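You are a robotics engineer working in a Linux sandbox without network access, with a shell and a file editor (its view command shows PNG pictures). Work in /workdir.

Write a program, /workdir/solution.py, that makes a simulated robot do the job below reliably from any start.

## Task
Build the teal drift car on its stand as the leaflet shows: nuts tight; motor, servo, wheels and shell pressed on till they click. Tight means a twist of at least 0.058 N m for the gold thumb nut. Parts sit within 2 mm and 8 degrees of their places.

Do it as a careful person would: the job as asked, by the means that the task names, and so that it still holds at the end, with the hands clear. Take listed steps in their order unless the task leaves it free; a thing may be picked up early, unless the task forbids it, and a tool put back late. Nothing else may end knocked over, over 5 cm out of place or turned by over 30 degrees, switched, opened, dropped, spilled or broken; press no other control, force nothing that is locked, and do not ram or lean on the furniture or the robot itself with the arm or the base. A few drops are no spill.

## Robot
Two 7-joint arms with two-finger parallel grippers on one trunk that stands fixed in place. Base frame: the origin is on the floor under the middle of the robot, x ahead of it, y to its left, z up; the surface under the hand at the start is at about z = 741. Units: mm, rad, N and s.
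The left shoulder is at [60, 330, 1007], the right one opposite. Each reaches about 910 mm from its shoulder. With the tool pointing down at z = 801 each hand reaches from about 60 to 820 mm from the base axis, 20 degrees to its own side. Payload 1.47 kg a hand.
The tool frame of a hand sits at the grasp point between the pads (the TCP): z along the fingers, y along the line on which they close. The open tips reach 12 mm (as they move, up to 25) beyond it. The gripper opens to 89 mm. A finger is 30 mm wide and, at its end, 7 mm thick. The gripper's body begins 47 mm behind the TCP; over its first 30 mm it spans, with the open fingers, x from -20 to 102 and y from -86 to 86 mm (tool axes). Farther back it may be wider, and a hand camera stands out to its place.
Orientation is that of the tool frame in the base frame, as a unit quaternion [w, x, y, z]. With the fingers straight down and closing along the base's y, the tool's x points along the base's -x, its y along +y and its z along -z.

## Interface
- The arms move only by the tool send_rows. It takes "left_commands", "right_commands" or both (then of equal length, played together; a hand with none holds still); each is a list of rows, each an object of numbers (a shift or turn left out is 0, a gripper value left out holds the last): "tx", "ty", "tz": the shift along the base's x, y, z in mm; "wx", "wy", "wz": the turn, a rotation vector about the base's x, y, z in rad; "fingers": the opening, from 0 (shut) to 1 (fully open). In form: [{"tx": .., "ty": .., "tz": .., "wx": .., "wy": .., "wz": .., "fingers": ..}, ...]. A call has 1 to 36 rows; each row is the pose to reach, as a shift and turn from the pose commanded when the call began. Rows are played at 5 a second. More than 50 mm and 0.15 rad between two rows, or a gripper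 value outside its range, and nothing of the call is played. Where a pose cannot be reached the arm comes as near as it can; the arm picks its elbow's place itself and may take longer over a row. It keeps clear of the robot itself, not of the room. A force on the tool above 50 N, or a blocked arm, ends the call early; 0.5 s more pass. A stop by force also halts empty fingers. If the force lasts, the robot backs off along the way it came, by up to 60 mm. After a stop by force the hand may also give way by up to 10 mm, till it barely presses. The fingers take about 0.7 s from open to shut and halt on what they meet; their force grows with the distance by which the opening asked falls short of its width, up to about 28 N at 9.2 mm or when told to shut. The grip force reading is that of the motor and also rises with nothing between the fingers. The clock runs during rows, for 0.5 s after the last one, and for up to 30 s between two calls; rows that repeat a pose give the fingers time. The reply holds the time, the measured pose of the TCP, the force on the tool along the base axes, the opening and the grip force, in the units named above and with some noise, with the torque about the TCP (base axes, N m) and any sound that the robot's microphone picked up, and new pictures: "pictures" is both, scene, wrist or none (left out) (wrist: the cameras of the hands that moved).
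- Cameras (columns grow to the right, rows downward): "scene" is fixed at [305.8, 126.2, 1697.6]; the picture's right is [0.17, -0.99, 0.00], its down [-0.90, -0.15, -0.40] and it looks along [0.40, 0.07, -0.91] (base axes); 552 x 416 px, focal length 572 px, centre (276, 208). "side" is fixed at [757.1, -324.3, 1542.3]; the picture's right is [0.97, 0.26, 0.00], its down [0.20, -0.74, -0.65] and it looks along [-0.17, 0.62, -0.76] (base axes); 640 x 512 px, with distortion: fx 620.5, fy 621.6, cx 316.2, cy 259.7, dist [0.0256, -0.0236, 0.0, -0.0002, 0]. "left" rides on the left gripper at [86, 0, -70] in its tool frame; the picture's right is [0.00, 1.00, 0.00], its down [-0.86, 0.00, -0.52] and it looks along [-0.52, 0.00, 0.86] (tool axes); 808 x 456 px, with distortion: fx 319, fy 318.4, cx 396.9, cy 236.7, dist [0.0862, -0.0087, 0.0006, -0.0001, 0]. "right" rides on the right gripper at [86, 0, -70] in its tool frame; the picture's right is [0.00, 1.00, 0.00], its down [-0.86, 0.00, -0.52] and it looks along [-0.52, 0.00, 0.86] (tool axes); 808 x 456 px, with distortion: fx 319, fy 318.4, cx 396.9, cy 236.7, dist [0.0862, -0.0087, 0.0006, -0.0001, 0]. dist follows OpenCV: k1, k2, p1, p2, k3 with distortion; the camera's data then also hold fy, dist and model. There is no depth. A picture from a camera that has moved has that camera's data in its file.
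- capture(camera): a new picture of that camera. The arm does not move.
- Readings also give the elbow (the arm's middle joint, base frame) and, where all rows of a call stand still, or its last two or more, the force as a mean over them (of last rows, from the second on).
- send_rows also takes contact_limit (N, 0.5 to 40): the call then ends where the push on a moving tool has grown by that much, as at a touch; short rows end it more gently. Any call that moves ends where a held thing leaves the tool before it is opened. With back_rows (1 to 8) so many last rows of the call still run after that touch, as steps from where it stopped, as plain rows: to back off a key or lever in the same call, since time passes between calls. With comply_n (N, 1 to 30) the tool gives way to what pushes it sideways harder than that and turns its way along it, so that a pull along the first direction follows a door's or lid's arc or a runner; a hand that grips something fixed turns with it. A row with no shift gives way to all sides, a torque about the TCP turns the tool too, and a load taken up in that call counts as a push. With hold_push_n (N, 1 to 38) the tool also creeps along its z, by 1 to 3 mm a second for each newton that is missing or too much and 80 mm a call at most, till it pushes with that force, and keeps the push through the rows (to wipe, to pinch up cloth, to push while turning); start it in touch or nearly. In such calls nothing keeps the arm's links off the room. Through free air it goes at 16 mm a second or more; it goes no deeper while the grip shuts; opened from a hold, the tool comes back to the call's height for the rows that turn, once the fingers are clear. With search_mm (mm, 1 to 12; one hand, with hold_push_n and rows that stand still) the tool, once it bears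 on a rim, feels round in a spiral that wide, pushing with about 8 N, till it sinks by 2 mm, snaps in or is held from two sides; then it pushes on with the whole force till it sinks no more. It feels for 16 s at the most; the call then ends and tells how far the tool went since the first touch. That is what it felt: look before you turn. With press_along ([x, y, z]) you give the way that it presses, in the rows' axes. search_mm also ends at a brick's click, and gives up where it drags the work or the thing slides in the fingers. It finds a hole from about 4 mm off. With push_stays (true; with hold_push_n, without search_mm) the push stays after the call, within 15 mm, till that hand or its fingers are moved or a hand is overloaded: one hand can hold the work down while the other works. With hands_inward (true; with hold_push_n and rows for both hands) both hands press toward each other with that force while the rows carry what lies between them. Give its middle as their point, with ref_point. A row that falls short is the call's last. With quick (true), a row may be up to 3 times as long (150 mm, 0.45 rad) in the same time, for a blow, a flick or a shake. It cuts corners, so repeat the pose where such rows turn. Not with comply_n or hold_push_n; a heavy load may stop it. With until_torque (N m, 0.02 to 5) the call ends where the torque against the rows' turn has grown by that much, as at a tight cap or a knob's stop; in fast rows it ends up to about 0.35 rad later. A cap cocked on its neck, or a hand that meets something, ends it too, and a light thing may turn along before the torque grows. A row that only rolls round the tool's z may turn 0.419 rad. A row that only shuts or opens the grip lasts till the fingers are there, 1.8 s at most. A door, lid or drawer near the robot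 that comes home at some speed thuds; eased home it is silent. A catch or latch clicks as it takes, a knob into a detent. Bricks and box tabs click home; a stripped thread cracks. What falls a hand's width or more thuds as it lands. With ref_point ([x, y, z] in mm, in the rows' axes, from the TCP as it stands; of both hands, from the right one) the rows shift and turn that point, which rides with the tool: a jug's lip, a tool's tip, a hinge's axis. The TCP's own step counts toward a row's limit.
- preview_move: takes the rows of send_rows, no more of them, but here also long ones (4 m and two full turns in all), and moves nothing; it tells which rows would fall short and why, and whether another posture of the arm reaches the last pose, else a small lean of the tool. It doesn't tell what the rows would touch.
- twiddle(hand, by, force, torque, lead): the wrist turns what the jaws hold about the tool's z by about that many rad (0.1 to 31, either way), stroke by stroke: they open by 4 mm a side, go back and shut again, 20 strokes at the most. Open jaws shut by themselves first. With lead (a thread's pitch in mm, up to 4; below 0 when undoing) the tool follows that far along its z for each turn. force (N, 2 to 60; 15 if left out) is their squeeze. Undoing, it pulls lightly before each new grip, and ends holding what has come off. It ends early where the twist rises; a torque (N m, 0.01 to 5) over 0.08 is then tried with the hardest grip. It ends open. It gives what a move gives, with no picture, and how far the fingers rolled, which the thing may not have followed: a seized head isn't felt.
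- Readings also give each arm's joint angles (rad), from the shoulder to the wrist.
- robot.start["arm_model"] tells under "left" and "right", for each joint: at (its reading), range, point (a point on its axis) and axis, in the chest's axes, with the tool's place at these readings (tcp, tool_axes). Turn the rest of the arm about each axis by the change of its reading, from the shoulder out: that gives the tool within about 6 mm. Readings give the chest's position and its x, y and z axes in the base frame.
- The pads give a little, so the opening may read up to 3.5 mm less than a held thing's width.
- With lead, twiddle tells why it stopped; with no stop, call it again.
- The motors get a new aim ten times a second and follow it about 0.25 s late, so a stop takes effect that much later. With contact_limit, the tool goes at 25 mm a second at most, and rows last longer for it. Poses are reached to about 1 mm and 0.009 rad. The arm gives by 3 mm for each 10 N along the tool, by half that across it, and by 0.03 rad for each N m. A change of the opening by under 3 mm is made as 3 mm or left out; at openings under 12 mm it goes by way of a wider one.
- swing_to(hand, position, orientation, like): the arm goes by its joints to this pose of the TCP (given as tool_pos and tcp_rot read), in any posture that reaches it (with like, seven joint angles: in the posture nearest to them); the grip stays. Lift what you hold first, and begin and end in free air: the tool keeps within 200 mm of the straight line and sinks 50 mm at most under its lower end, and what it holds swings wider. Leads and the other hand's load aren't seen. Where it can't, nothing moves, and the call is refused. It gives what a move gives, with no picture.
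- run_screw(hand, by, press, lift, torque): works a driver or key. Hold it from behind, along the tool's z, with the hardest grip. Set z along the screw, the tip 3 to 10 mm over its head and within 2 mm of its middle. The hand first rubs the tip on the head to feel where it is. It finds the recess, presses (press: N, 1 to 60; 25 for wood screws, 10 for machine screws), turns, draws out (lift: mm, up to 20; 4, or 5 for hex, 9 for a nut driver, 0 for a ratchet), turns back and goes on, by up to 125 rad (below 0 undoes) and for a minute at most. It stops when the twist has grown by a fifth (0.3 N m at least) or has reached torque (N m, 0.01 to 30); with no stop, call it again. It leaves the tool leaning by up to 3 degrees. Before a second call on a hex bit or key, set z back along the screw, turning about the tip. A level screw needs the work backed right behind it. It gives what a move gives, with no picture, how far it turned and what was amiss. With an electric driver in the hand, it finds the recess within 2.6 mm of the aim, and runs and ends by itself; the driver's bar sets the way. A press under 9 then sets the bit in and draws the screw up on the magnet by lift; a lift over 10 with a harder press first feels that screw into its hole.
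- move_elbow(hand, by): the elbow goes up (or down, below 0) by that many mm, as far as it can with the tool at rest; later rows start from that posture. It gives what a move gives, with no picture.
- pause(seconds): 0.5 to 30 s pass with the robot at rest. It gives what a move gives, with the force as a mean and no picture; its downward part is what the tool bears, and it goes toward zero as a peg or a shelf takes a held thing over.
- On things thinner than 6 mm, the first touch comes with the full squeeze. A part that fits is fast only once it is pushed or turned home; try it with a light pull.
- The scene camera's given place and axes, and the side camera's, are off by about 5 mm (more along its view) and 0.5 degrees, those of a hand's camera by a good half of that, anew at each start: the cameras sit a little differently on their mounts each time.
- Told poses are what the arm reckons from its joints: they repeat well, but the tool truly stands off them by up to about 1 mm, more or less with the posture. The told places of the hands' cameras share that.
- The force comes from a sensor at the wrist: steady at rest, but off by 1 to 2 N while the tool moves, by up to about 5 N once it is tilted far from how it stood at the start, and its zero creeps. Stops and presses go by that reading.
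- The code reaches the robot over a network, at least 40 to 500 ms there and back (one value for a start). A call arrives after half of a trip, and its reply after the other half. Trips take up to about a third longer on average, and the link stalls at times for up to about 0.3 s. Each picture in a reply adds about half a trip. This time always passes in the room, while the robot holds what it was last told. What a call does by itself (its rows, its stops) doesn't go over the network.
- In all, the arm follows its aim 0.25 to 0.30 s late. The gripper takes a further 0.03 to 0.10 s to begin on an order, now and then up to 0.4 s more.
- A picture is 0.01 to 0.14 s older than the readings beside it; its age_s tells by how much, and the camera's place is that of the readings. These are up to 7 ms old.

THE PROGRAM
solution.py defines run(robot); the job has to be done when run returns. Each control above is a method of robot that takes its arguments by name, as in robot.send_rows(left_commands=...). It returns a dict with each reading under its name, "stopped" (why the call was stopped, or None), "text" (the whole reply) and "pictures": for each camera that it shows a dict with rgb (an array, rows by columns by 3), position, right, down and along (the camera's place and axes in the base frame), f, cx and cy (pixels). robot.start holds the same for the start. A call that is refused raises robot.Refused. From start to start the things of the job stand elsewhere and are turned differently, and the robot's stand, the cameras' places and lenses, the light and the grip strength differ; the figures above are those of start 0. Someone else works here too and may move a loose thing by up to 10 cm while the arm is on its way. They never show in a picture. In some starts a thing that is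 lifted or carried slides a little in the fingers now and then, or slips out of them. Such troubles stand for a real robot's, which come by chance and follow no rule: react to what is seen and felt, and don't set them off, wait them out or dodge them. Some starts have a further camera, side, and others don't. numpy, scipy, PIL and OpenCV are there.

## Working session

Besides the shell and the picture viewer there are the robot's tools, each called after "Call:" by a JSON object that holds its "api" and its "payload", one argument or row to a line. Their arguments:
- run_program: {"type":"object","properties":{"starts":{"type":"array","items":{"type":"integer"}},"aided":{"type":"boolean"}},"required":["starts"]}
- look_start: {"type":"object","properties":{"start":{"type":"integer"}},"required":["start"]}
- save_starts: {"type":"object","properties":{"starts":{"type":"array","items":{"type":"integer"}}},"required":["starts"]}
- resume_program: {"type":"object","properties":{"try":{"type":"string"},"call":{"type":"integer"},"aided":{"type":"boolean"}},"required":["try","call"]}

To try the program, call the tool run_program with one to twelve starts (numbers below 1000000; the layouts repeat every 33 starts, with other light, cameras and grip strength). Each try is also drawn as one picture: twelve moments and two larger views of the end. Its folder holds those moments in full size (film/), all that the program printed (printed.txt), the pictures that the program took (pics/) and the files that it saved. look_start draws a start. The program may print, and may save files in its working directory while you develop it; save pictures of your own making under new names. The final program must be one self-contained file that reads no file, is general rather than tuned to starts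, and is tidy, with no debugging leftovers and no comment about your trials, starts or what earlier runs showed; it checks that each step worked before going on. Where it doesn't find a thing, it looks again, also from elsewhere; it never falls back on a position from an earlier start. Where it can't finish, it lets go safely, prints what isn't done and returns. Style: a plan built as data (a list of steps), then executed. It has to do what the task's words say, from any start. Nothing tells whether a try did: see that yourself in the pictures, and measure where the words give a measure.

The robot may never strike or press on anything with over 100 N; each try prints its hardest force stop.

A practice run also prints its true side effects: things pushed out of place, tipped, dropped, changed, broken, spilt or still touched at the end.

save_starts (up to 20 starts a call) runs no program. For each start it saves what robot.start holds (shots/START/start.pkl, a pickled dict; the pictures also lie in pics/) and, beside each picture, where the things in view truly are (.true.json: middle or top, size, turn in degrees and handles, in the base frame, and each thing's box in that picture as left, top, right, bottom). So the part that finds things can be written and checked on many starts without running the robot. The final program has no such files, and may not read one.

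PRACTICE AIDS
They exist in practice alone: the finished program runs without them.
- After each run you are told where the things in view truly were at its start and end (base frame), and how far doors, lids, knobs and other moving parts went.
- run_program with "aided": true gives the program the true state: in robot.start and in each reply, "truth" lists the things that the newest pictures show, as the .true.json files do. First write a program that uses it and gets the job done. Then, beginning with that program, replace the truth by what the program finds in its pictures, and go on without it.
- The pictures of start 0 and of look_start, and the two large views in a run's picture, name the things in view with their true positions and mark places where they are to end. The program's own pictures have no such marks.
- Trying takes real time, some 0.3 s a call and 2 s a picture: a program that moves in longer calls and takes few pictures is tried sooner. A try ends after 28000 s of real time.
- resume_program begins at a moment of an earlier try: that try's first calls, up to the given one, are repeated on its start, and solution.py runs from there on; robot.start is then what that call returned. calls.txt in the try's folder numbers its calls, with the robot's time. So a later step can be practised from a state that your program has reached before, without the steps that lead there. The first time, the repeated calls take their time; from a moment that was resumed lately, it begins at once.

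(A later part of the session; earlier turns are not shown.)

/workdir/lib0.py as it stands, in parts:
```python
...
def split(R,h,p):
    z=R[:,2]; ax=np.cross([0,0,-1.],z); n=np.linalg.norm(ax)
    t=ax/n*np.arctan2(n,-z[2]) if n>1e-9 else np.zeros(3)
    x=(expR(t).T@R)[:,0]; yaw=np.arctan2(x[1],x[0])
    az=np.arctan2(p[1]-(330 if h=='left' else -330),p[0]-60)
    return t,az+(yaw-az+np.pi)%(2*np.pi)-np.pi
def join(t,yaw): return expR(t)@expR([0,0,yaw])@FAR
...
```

View /workdir/v/m.png

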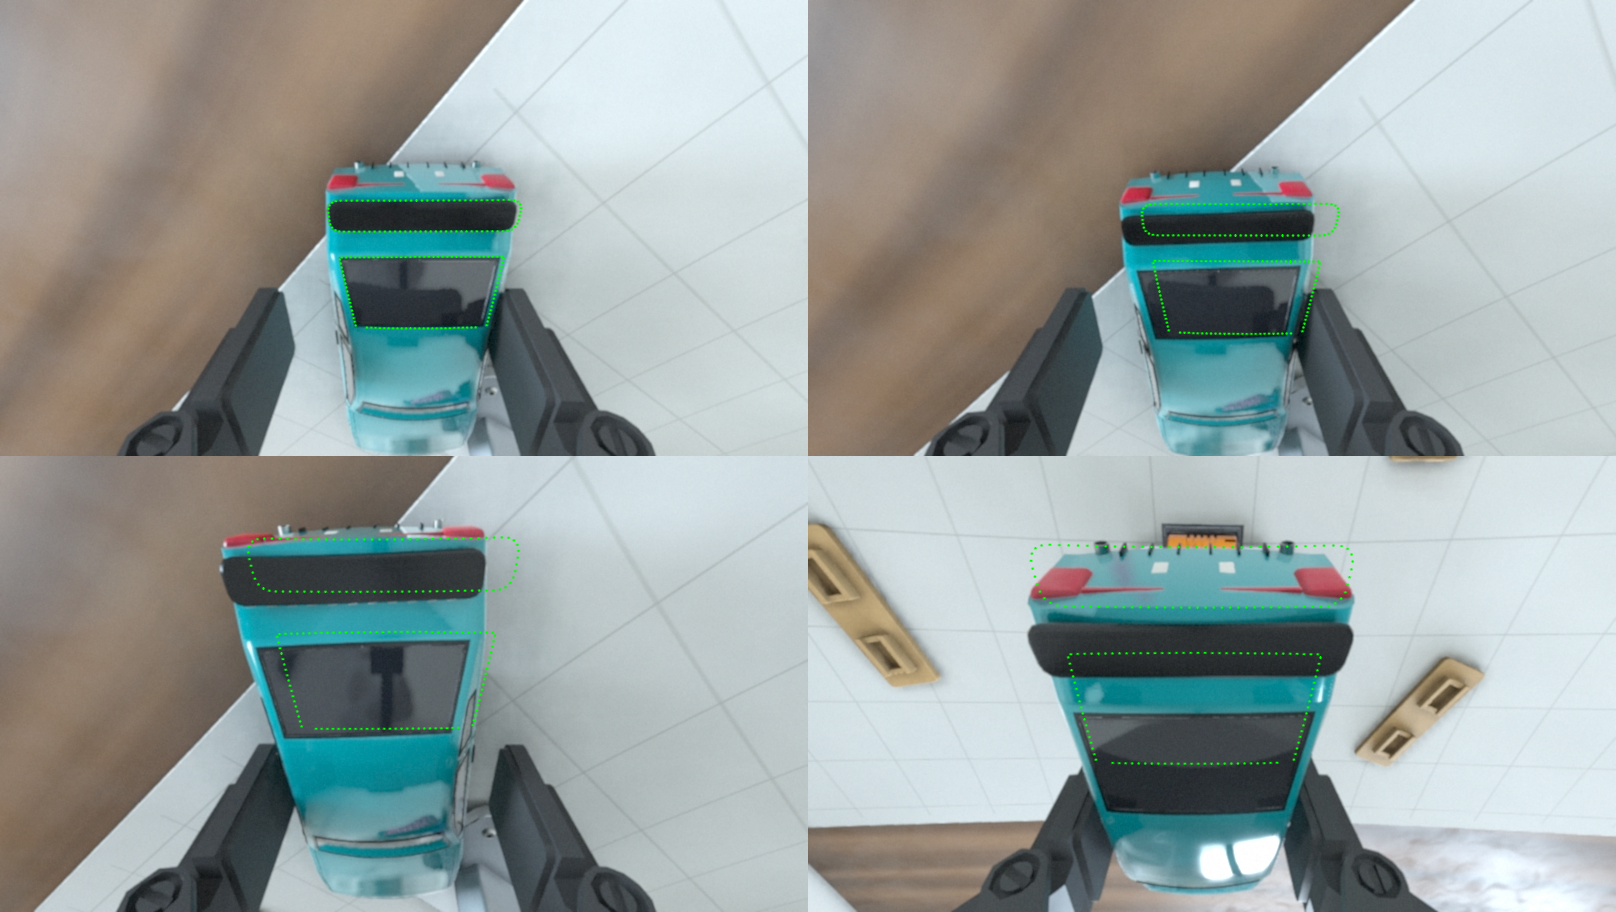

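```bash
cd /workdir && cat > /tmp/st.py <<'E'
import glob,re,collections,numpy as np
H=collections.defaultdict(list); N=collections.defaultdict(list); O=collections.defaultdict(list)
for f in sorted(glob.glob('runs/0[23]*/notes.txt')):
    if int(f[5:8])<23: continue
    kind=None
    for l in open(f):
        m=re.search(r'take (\w+( \w+)?) (left|right) at',l)
        if m: kind=m.group(1)
        if '   held ' in l and kind:
            w=l.split(); H[kind].append((float(w[-2]),f[5:17]+l.split()[0]))
        if '   near ' in l and kind: N[kind].append((float(l.split()[-1]),f[5:17]+l.split()[0]))
        if '   options ' in l and kind: O[kind].append((max(map(float,re.findall(r'\((-?[\d.]+)\)',l))),f[5:17]+l.split()[0]))
for name,D in (('held',H),('near share',N),('hover ev',O)):
    print(name)
    for k,v in D.items():
        v=sorted(v); a=np.array([x[0] for x in v]); print('  ',k.ljust(17),len(a),np.percentile(a,[10,50]).round(2),' '.join(f'{x:.2f}:{w}' for x,w in v[:3]))
E
python3 /tmp/st.py; cat src/a_geom.py | sed -n 60,210p
```

```text
held
   motor             90 [0.66 0.75] 0.02:030_start137[30 0.11:027_start38/[31 0.16:029_start104[31
   servo             82 [0.57 0.68] 0.31:023_start43/[100 0.32:023_start57/[84 0.32:030_start151[97
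   speed controller  71 [0.73 0.8 ] 0.60:027_start49/[336 0.72:023_start57/[145 0.72:032_start183[119
   battery           61 [0.54 0.6 ] 0.10:032_start183[141 0.17:032_start186[150 0.21:023_start57/[167
   bumper            63 [0.78 0.81] 0.44:029_start121[146 0.69:032_start187[158 0.71:027_start41/[64
   top deck          43 [0.75 0.79] 0.71:032_start191[187 0.72:032_start191[189 0.74:023_start35/[273
   nut               112 [0.56 0.71] 0.40:023_start37/[411 0.40:023_start37/[452 0.41:023_start37/[454
   wheel             195 [0.57 0.61] 0.35:027_start37/[314 0.43:026_start35/[209 0.45:030_start137[576
   shell             34 [0.47 0.58] -0.04:032_start186[587 -0.04:032_start186[589 0.46:023_start13/[524
near share
   motor             73 [0.65 0.75] 0.49:030_start133[109 0.53:027_start49/[89 0.56:023_start13/[21
   servo             58 [0.88 0.94] 0.76:030_start140[53 0.76:032_start183[72 0.79:027_start38/[235
   speed controller  55 [0.8  0.94] 0.00:025_start2/n[102 0.14:027_start49/[329 0.54:027_start49/[245
   battery           43 [0.61 0.7 ] 0.59:023_start14/[131 0.59:023_start37/[182 0.59:023_start57/[176
   bumper            49 [0.7  0.78] 0.59:030_start147[186 0.60:032_start186[202 0.62:030_start140[135
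   top deck          46 [0.16 0.78] 0.04:023_start36/[209 0.05:023_start36/[280 0.06:023_start36/[257
   nut               90 [0.62 0.91] 0.35:023_start14/[887 0.41:023_start14/[863 0.47:023_start37/[403
   wheel             134 [0.84 0.96] 0.38:027_start37/[96 0.46:023_start17/[529 0.47:023_start36/[496
   shell             25 [0.42 0.89] 0.09:032_start186[578 0.22:032_start190[521 0.40:030_start133[624
hover ev
   motor             73 [0.64 0.74] 0.35:030_start137[18 0.38:027_start38/[18 0.41:029_start104[18
   servo             58 [0.61 0.74] 0.39:029_start117[65 0.53:029_start114[65 0.54:030_start147[63
   speed controller  56 [0.78 0.81] 0.60:027_start49/[327 0.64:027_start49/[287 0.65:029_start114[118
   battery           43 [0.67 0.73] 0.62:025_start16/[141 0.64:023_start17/[126 0.65:029_start104[151
   bumper            49 [0.77 0.82] 0.73:029_start121[133 0.74:023_start37/[204 0.75:029_start107[132
   top deck          46 [0.42 0.77] 0.28:023_start36/[207 0.31:023_start43/[285 0.32:023_start43/[308
   nut               91 [0.59 0.73] 0.54:023_start14/[861 0.54:025_start7/n[260 0.55:023_start35/[308
   shell             28 [0.47 0.64] 0.36:032_start186[576 0.45:032_start190[519 0.47:032_start186[519
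   wheel             36 [0.38 0.48] 0.33:027_start43/[545 0.33:027_start44/[442 0.36:030_start137[565
    return pose(by) @ frame


def nudged(frame, step):
    """The pose after a small step in its own axes: three mm, then three hundredths of a rad."""
    return frame @ pose(step[:3], np.asarray(step[3:6]) / 100)


def step_between(first, second):
    relative = inv(first) @ second
    return np.r_[relative[:3, 3], 100 * rotvec(relative)]


def gap(first, second):
    """Distance and angle between two poses."""
    step = step_between(first, second)
    return np.linalg.norm(step[:3]), np.linalg.norm(step[3:]) / 100


def unit(vectors):
    return vectors / (np.linalg.norm(vectors, axis=-1, keepdims=True) + 1e-12)


def orthonormal(matrix):
    left, _, right = np.linalg.svd(matrix)
    return left @ right


def heading(direction):
    return np.arctan2(direction[1], direction[0])


# ---------------------------------------------------------------- shapes

@dataclass
class Solid:
    """A convex prism given by its two end faces, corner by corner. A curved one shows no edges between them."""
    ends: np.ndarray
    colour: str
    curved: bool = False

    def at(self, frame):
        return Solid(apply(frame, self.ends), self.colour, self.curved)

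    def planes(self):
        """Outward normals and offsets of the side faces, then of the two end faces."""
        first, second = self.ends
        normals = np.vstack([np.cross(np.roll(first, -1, 0) - first, second - first),
                             [np.cross(end - end.mean(0), np.roll(end, -1, 0) - end).sum(0) for end in self.ends]])
        anchors = np.vstack([first, self.ends[:, 0]])
        normals = unit(normals * np.sign(((anchors - self.ends.mean((0, 1))) * normals).sum(1))[:, None])
        return normals, (normals * anchors).sum(1)


@dataclass
class Patch:
    """A hole or a window in a surface: its outline, the way that it faces and the colour round it."""
    outline: np.ndarray
    normal: np.ndarray
    colour: str

    def at(self, frame):
        return Patch(apply(frame, self.outline), frame[:3, :3] @ self.normal, self.colour)


def prism(outline, span, colour, axis=2, curved=False):
    """An outline drawn out along an axis; the outline is in the two axes that follow that one."""
    ends = [np.c_[outline, np.full(len(outline), level)] for level in span]
    return Solid(np.roll(np.array(ends, float), axis + 1, axis=2), colour, curved)


def block(xs, ys, zs, colour):
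    return prism([(xs[0], ys[0]), (xs[1], ys[0]), (xs[1], ys[1]), (xs[0], ys[1])], zs, colour)


def circle(centre, radius, axis, sides):
    angles = (np.arange(sides) + 0.5) * 2 * np.pi / sides
    return np.roll(centre, -axis - 1)[:2] + radius * np.c_[np.cos(angles), np.sin(angles)]


def rod(centre, radius, span, colour, axis=2):
    """A cylinder along an axis; the centre's own coordinate on that axis is not used."""
    return prism(circle(centre, radius, axis, 24 if radius > 3.5 else 12), span, colour, axis, True)


def disc(centre, radius, normal, colour):
    """A round patch that faces along one of the axes."""
    axis = int(np.argmax(abs(normal)))
    return Patch(prism(circle(centre, radius, axis, 16), [centre[axis]], colour, axis).ends[0], normal, colour)


def slab(half_x, half_y, radius, zs, colour):
    """A plate with rounded corners."""
    angles = np.linspace(0, np.pi / 2, 5)
    arcs = [np.array([sx * (half_x - radius), sy * (half_y - radius)])
            + radius * np.c_[np.cos(angles + k * np.pi / 2), np.sin(angles + k * np.pi / 2)]
            for k, (sx, sy) in enumerate(((1, 1), (-1, 1), (-1, -1), (1, -1)))]
    return prism(np.vstack(arcs), zs, colour, 2, True)


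def both(half):
    return -half, half


class Shape:
    """Solids and patches with points sampled along their edges. `blurred` solids have no edges to go by."""

    def __init__(self, solids, patches=(), blurred=(), spacing=1.0):
        self.sharp, self.patches, self.blurred = list(solids), list(patches), list(blurred)
        self.solids = self.sharp + self.blurred
        self.planes = [solid.planes() for solid in self.solids]
        self.corners = np.vstack([solid.ends.reshape(-1, 3) for solid in self.solids])
        edges = []
        for solid, (normals, _) in zip(self.sharp, self.planes):
            (first, second), paint = solid.ends, (solid.colour, solid.ends.mean((0, 1)))
            for k in range(len(first)):
                after = (k + 1) % len(first)
                edges += [(first[k], first[after], normals[k], normals[-2], False, *paint),
                          (second[k], second[after], normals[k], normals[-1], False, *paint),
                          (first[k], second[k], normals[k], normals[k - 1], solid.curved, *paint)]
        for patch in self.patches:
            edges += [(start, stop, patch.normal, 0 * X, False, patch.colour, start + stop - patch.outline.mean(0))
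                      for start, stop in zip(patch.outline, np.roll(patch.outline, -1, 0))]
        starts, stops, left, right, soft, colours, insides = (np.array(column) for column in zip(*edges))
        counts = np.maximum(1, np.round(np.linalg.norm(stops - starts, axis=1) / spacing)).astype(int)
        edge = np.repeat(np.arange(len(edges)), counts)
        share = np.concatenate([(np.arange(count) + 0.5) / count for count in counts])
        self.points = starts[edge] + share[:, None] * (stops - starts)[edge]
        self.tangents, self.soft = unit(stops - starts)[edge], soft[edge]
        self.normals = np.stack([left, right], 1)[edge]
        self.colours, self.insides = colours[edge], insides[edge]

    def hides(self, points, eye):
        """Which of the points lie behind or inside a solid, seen from the eye."""
        hidden = np.zeros(len(points), bool)
        rays = eye - points
        for normals, offsets in self.planes:
            rate, room = rays @ normals.T, offsets - 0.05 - points @ normals.T
            reach = room / np.where(abs(rate) < 1e-9, 1e-9, rate)
            enter = np.where(rate < 0, reach, 0).max(1)
            hidden |= np.maximum(enter, 0) < np.where(rate >= 0, reach, 1).min(1)
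        return hidden

    def seen_edges(self, eye):
        """The edge samples that show from the eye, and which of them are on an outline."""
        facing = np.einsum('nkc,nc->nk', self.normals, unit(eye - self.points))
        facing = facing > np.where(self.normals[:, 1].any(1), 0.03, 0.3)[:, None]
        outline = facing[:, 0] ^ facing[:, 1]
        index = np.flatnonzero(outline | (facing[:, 0] & ~self.soft))
        index = index[~self.hides(self.points[index], eye)]
        return index, outline[index]
```

```bash
cd /workdir && wc -l src/*.py && cat build.sh && cat src/a_geom.py src/b_view.py
```

```text
   210 src/a_geom.py
   178 src/b_view.py
    60 src/c_calib.py
   181 src/d_kit.py
   258 src/e_arm.py
   489 src/f_plan.py
   263 src/g_find.py
   638 src/h_steps.py
  2277 total
#!/bin/bash
# build.sh [dev files...] -> solution.py
cd /workdir; cat src/*.py "$@" > solution.py
"""Builds the teal drift car on its stand, in the order of the leaflet.

Lengths are mm and angles rad; poses are 4x4 matrices in the base frame unless said otherwise.
The car's frame has x from the bumper to the motor, z up and its origin under the chassis plate.
"""
import heapq
import itertools
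import re
from contextlib import suppress
from dataclasses import dataclass, field, replace
from functools import lru_cache

import cv2
import numpy as np
from scipy.spatial.transform import Rotation

X, Y, Z = np.eye(3)
DEG = np.pi / 180


class Trouble(Exception):
    """A step did not go as planned."""


class NoWay(Trouble):
    """The arm cannot get there from where it is."""


class Mishap(Trouble):
    """The part may have fallen or tipped over."""


# ---------------------------------------------------------------- geometry

def rot(vector):
    return cv2.Rodrigues(np.asarray(vector, float))[0]


def rotvec(matrix):
    return Rotation.from_matrix(matrix[:3, :3]).as_rotvec()


def pose(place=(0, 0, 0), turn=(0, 0, 0)):
    """A pose from a place and a rotation vector or matrix."""
    result = np.eye(4)
    result[:3, :3] = turn if np.ndim(turn) == 2 else rot(turn)
    result[:3, 3] = place
    return result


def inv(frame):
    return pose(-frame[:3, :3].T @ frame[:3, 3], frame[:3, :3].T)


def apply(frame, points):
    return np.asarray(points, float) @ frame[:3, :3].T + frame[:3, 3]


def shifted(frame, by):
    return pose(by) @ frame


def nudged(frame, step):
    """The pose after a small step in its own axes: three mm, then three hundredths of a rad."""
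    return frame @ pose(step[:3], np.asarray(step[3:6]) / 100)


def step_between(first, second):
    relative = inv(first) @ second
    return np.r_[relative[:3, 3], 100 * rotvec(relative)]


def gap(first, second):
    """Distance and angle between two poses."""
    step = step_between(first, second)
    return np.linalg.norm(step[:3]), np.linalg.norm(step[3:]) / 100


def unit(vectors):
    return vectors / (np.linalg.norm(vectors, axis=-1, keepdims=True) + 1e-12)


def orthonormal(matrix):
    left, _, right = np.linalg.svd(matrix)
    return left @ right


def heading(direction):
    return np.arctan2(direction[1], direction[0])


# ---------------------------------------------------------------- shapes

@dataclass
class Solid:
    """A convex prism given by its two end faces, corner by corner. A curved one shows no edges between them."""
    ends: np.ndarray
    colour: str
    curved: bool = False

    def at(self, frame):
        return Solid(apply(frame, self.ends), self.colour, self.curved)

    def planes(self):
        """Outward normals and offsets of the side faces, then of the two end faces."""
        first, second = self.ends
        normals = np.vstack([np.cross(np.roll(first, -1, 0) - first, second - first),
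                             [np.cross(end - end.mean(0), np.roll(end, -1, 0) - end).sum(0) for end in self.ends]])
        anchors = np.vstack([first, self.ends[:, 0]])
        normals = unit(normals * np.sign(((anchors - self.ends.mean((0, 1))) * normals).sum(1))[:, None])
        return normals, (normals * anchors).sum(1)


@dataclass
class Patch:
    """A hole or a window in a surface: its outline, the way that it faces and the colour round it."""
    outline: np.ndarray
    normal: np.ndarray
    colour: str

    def at(self, frame):
        return Patch(apply(frame, self.outline), frame[:3, :3] @ self.normal, self.colour)


def prism(outline, span, colour, axis=2, curved=False):
    """An outline drawn out along an axis; the outline is in the two axes that follow that one."""
    ends = [np.c_[outline, np.full(len(outline), level)] for level in span]
    return Solid(np.roll(np.array(ends, float), axis + 1, axis=2), colour, curved)


def block(xs, ys, zs, colour):
    return prism([(xs[0], ys[0]), (xs[1], ys[0]), (xs[1], ys[1]), (xs[0], ys[1])], zs, colour)


def circle(centre, radius, axis, sides):
    angles = (np.arange(sides) + 0.5) * 2 * np.pi / sides
    return np.roll(centre, -axis - 1)[:2] + radius * np.c_[np.cos(angles), np.sin(angles)]


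def rod(centre, radius, span, colour, axis=2):
    """A cylinder along an axis; the centre's own coordinate on that axis is not used."""
    return prism(circle(centre, radius, axis, 24 if radius > 3.5 else 12), span, colour, axis, True)


def disc(centre, radius, normal, colour):
    """A round patch that faces along one of the axes."""
    axis = int(np.argmax(abs(normal)))
    return Patch(prism(circle(centre, radius, axis, 16), [centre[axis]], colour, axis).ends[0], normal, colour)


def slab(half_x, half_y, radius, zs, colour):
    """A plate with rounded corners."""
    angles = np.linspace(0, np.pi / 2, 5)
    arcs = [np.array([sx * (half_x - radius), sy * (half_y - radius)])
            + radius * np.c_[np.cos(angles + k * np.pi / 2), np.sin(angles + k * np.pi / 2)]
            for k, (sx, sy) in enumerate(((1, 1), (-1, 1), (-1, -1), (1, -1)))]
    return prism(np.vstack(arcs), zs, colour, 2, True)


def both(half):
    return -half, half


class Shape:
    """Solids and patches with points sampled along their edges. `blurred` solids have no edges to go by."""

    def __init__(self, solids, patches=(), blurred=(), spacing=1.0):
        self.sharp, self.patches, self.blurred = list(solids), list(patches), list(blurred)
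        self.solids = self.sharp + self.blurred
        self.planes = [solid.planes() for solid in self.solids]
        self.corners = np.vstack([solid.ends.reshape(-1, 3) for solid in self.solids])
        edges = []
        for solid, (normals, _) in zip(self.sharp, self.planes):
            (first, second), paint = solid.ends, (solid.colour, solid.ends.mean((0, 1)))
            for k in range(len(first)):
                after = (k + 1) % len(first)
                edges += [(first[k], first[after], normals[k], normals[-2], False, *paint),
                          (second[k], second[after], normals[k], normals[-1], False, *paint),
                          (first[k], second[k], normals[k], normals[k - 1], solid.curved, *paint)]
        for patch in self.patches:
            edges += [(start, stop, patch.normal, 0 * X, False, patch.colour, start + stop - patch.outline.mean(0))
                      for start, stop in zip(patch.outline, np.roll(patch.outline, -1, 0))]
        starts, stops, left, right, soft, colours, insides = (np.array(column) for column in zip(*edges))
        counts = np.maximum(1, np.round(np.linalg.norm(stops - starts, axis=1) / spacing)).astype(int)
        edge = np.repeat(np.arange(len(edges)), counts)
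        share = np.concatenate([(np.arange(count) + 0.5) / count for count in counts])
        self.points = starts[edge] + share[:, None] * (stops - starts)[edge]
        self.tangents, self.soft = unit(stops - starts)[edge], soft[edge]
        self.normals = np.stack([left, right], 1)[edge]
        self.colours, self.insides = colours[edge], insides[edge]

    def hides(self, points, eye):
        """Which of the points lie behind or inside a solid, seen from the eye."""
        hidden = np.zeros(len(points), bool)
        rays = eye - points
        for normals, offsets in self.planes:
            rate, room = rays @ normals.T, offsets - 0.05 - points @ normals.T
            reach = room / np.where(abs(rate) < 1e-9, 1e-9, rate)
            enter = np.where(rate < 0, reach, 0).max(1)
            hidden |= np.maximum(enter, 0) < np.where(rate >= 0, reach, 1).min(1)
        return hidden

    def seen_edges(self, eye):
        """The edge samples that show from the eye, and which of them are on an outline."""
        facing = np.einsum('nkc,nc->nk', self.normals, unit(eye - self.points))
        facing = facing > np.where(self.normals[:, 1].any(1), 0.03, 0.3)[:, None]
        outline = facing[:, 0] ^ facing[:, 1]
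        index = np.flatnonzero(outline | (facing[:, 0] & ~self.soft))
        index = index[~self.hides(self.points[index], eye)]
        return index, outline[index]

# ---------------------------------------------------------------- pictures

PAINTS = {  # hue in degrees and how far it may stray, the least saturation, the least brightness beside the mat's
    'red': (354, 9, 0.55, 0.12), 'orange': (24.5, 7, 0.72, 0.2), 'gold': (39, 7, 0.42, 0.2), 'tan': (31, 5, 0.35, 0.2),
    'yellow': (50, 7, 0.55, 0.15), 'green': (146, 18, 0.4, 0.1), 'teal': (187, 11, 0.4, 0.1),
    'azure': (209, 7, 0.6, 0.2), 'blue': (226, 10, 0.45, 0.15), 'pink': (333, 11, 0.35, 0.15)}


class View:
    """A picture with its camera; `mount` corrects the told camera pose."""

    def __init__(self, picture, mount=np.eye(4)):
        axes = np.array([picture['right'], picture['down'], picture['along']], float).T
        self.told = pose(picture['position'], orthonormal(axes))
        self.frame = self.told @ mount
        self.rgb = np.asarray(picture['rgb'])[:, :, :3]
        self.focal = np.array([picture['f'], picture.get('fy') or picture['f']], float)
        self.centre = np.array([picture['cx'], picture['cy']], float)
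        self.dist = np.zeros(5) if picture.get('dist') is None else np.array(picture['dist'], float)
        self.size = np.array(self.rgb.shape[1::-1])
        self.screens = []

    @property
    def eye(self):
        return self.frame[:3, 3]

    def project(self, points, frame=None):
        frame = self.frame if frame is None else frame
        local = (np.asarray(points, float) - frame[:3, 3]) @ frame[:3, :3]
        flat = np.clip(local[..., :2] / np.maximum(local[..., 2:], 1e-3), -1.8, 1.8)
        x, y = flat[..., 0], flat[..., 1]
        k1, k2, p1, p2, k3 = self.dist
        r2 = x * x + y * y
        gain = 1 + r2 * (k1 + r2 * (k2 + r2 * k3))
        bent = np.stack([x * gain + 2 * p1 * x * y + p2 * (r2 + 2 * x * x),
                         y * gain + p1 * (r2 + 2 * y * y) + 2 * p2 * x * y], -1)
        return bent * self.focal + self.centre

    def on_level(self, pixels, z):
        """Where the rays through these pixels meet a level plane."""
        lens = np.array([[self.focal[0], 0, self.centre[0]], [0, self.focal[1], self.centre[1]], [0, 0, 1]])
        flat = cv2.undistortPointsIter(np.asarray(pixels, float).reshape(-1, 1, 2), lens, self.dist,
                                       None, None, (3, 30, 1e-8)).reshape(-1, 2)
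        rays = np.c_[flat, np.ones(len(flat))] @ self.frame[:3, :3].T
        return self.eye + rays * ((z - self.eye[2]) / np.minimum(rays[:, 2], -1e-3))[:, None]

    def scale(self, points):
        """Pixels for each mm at these points."""
        return self.focal[0] / np.maximum((points - self.eye) @ self.frame[:3, 2], 1)

    def shows(self, points, screens=()):
        """Which of the points are in the picture and not behind one of these screens or of its own."""
        points = np.atleast_2d(points)
        pixels = self.project(points)
        shown = ((pixels > 4) & (pixels < self.size - 5)).all(-1)
        for shape, frame in [*self.screens, *screens]:
            index = np.flatnonzero(shown)
            back = inv(frame)
            shown[index] = ~shape.hides(apply(back, points[index]), apply(back, self.eye))
        return shown

    @lru_cache(12)
    def smooth(self):
        return cv2.GaussianBlur(self.rgb.astype(np.float32), (0, 0), 0.6)

    @lru_cache(4)
    def hsv(self):
        """Hue, saturation and brightness, taken against the grey of the mat."""
        pixels = self.smooth()[::4, ::4].reshape(-1, 3)
        top = pixels.max(1)
        grey = pixels[(np.ptp(pixels, axis=1) <= 0.3 * top) & (top >= np.median(top))]
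        white = np.median(grey, axis=0) if len(grey) else np.full(3, 150, np.float32)
        return cv2.split(cv2.cvtColor(self.smooth() / white, cv2.COLOR_RGB2HSV))

    @lru_cache(36)
    def match(self, colour):
        """How well each pixel has that colour, from 0 to 1."""
        hue, saturation, value = self.hsv()
        if colour == 'black':
            tests = [(0.6 - value) / 0.2, (0.14 - saturation * value) / 0.05]
        elif colour in PAINTS:
            middle, stray, vivid, bright = PAINTS[colour]
            tests = [2 - abs((hue - middle + 180) % 360 - 180) / (0.7 * stray),
                     0.5 + (saturation - vivid) / 0.2, 2 * value / bright - 1]
        else:
            tests = [(value - 0.2) / 0.2, (0.45 - saturation) / 0.2]
        return np.clip(np.minimum.reduce(tests), 0, 1)


def profiles(image, pixels, normals, offsets, along=(-1.5, 0, 1.5)):
    """The image sampled across an edge at each pixel, averaged along the edge."""
    tangents = normals[:, ::-1] * [1, -1]
    total = 0
    for side in along:
        at = (pixels + side * tangents)[:, None] + offsets[..., None] * normals[:, None]
        at = at.astype(np.float32)
        total = total + cv2.remap(image, at[..., 0], at[..., 1], cv2.INTER_CUBIC, borderMode=cv2.BORDER_REPLICATE)
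    return total / len(along)


def find_edges(view, shape, frame, index, outline, reach):
    """Looks up to `reach` px across these edge samples: the pixels found, their normals and their weights.

    On the outline of a painted solid, an edge counts by how much of that paint ends at it.
    """
    points = apply(frame, shape.points[index])
    pixels = view.project(points)
    run = view.project(points + 0.1 * shape.tangents[index] @ frame[:3, :3].T) - pixels
    normals = unit(run)[:, ::-1] * [-1, 1]
    normals *= np.where(((view.project(apply(frame, shape.insides[index])) - pixels) * normals).sum(1) > 0, -1, 1)[:, None]
    offsets = np.arange(-np.ceil(reach) - 1.5, np.ceil(reach) + 1.6, 0.5)
    colours = profiles(view.smooth(), pixels, normals, offsets)
    change = np.linalg.norm(colours[:, 2:] - colours[:, :-2], axis=2)
    middle, level, offsets = change[:, 1:-1], cv2.blur(colours.max(2), (5, 1))[:, 2:-2], offsets[2:-2]
    strength = middle / np.sqrt(level + 15)
    worth = ((middle >= change[:, :-2]) & (middle > change[:, 2:])).astype(float)
    for colour in set(shape.colours[index]) & set(PAINTS):
        rows = np.flatnonzero(outline & (shape.colours[index] == colour))
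        if len(rows):
            inside, outside = (profiles(view.match(colour), pixels[rows], normals[rows], offsets + side)
                               for side in (-1.8, 1.8))
            worth[rows] *= np.clip(0.1 + 1.5 * (inside - outside), 0.1, 1)
    best = (np.sqrt(strength) * worth * np.exp(-0.5 * (offsets / (0.7 * reach)) ** 2)).argmax(1)
    rows = np.arange(len(points))
    before, peak, after = (change[rows, best + k] for k in range(3))
    found = offsets[best] + 0.25 * (before - after) / np.minimum(before - 2 * peak + after, -1e-6)
    weights = np.clip(strength[rows, best] - 0.25, 0, 1) * worth[rows, best] * (abs(found) <= reach)
    weights *= np.linalg.norm(run, axis=1) > 0.025 * view.scale(points)
    return pixels + np.clip(found, -reach, reach)[:, None] * normals, normals, weights


def jacobian(residuals, size):
    here = residuals(np.zeros(size))
    return here, np.array([(residuals(1e-3 * e) - here) * 1e3 for e in np.eye(size)]).T


def freedoms(axes, spread):
    """A spread given in some frame as rows for `fit_edges`; `axes` is the part's pose in that frame."""
    return np.diag(spread) @ np.kron(np.eye(2), axes[:3, :3])


def fit_edges(views, shape, start, spread, screens=(), reaches=(5, 3, 2, 1.5), prior=None):
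    """Refines a pose on the edges in the views.

    `spread` says how far the pose may be from `prior`, in the units of `nudged`; a row of it for each
    freedom that has its own direction. Returns the pose and the share of the outline that was found.
    """
    frame, prior = start, start if prior is None else prior
    rows = np.diag(spread) if np.ndim(spread) == 1 else spread
    stiffness = np.linalg.inv(rows.T @ rows + 1e-8 * np.eye(6))
    samples = []
    for view in views:
        index, outline = shape.seen_edges(apply(inv(frame), view.eye))
        shown = view.shows(apply(frame, shape.points[index]), screens)
        if shown.sum() > 8:
            samples.append((view, index[shown], outline[shown]))
    if not samples:
        return start, 0.0
    outline = np.concatenate([sample[2] for sample in samples])
    for reach in reaches:
        found = [find_edges(view, shape, frame, *sample, reach) for view, *sample in samples]
        weights = np.concatenate([f[2] for f in found])

        def residuals(step):
            moved = nudged(frame, step)
            return np.concatenate([((view.project(apply(moved, shape.points[index])) - pixels) * normals).sum(1)
                                   for (view, index, _), (pixels, normals, _) in zip(samples, found)])

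        errors, slopes = jacobian(residuals, 6)
        off, step = step_between(prior, frame), np.zeros(6)
        for tolerance in np.geomspace(reach, max(0.25 * reach, 0.4), 6):
            trust = weights * np.where(outline, 1, 0.3) / (1 + ((errors + slopes @ step) / tolerance) ** 2) ** 2
            weighted = slopes.T * trust / 0.8 ** 2
            step = -np.linalg.solve(weighted @ slopes + stiffness, weighted @ errors + stiffness @ off)
        frame, errors = nudged(frame, step), errors + slopes @ step
    return frame, float(np.mean(((weights > 0.12) & (abs(errors) < 0.9))[outline]))
```

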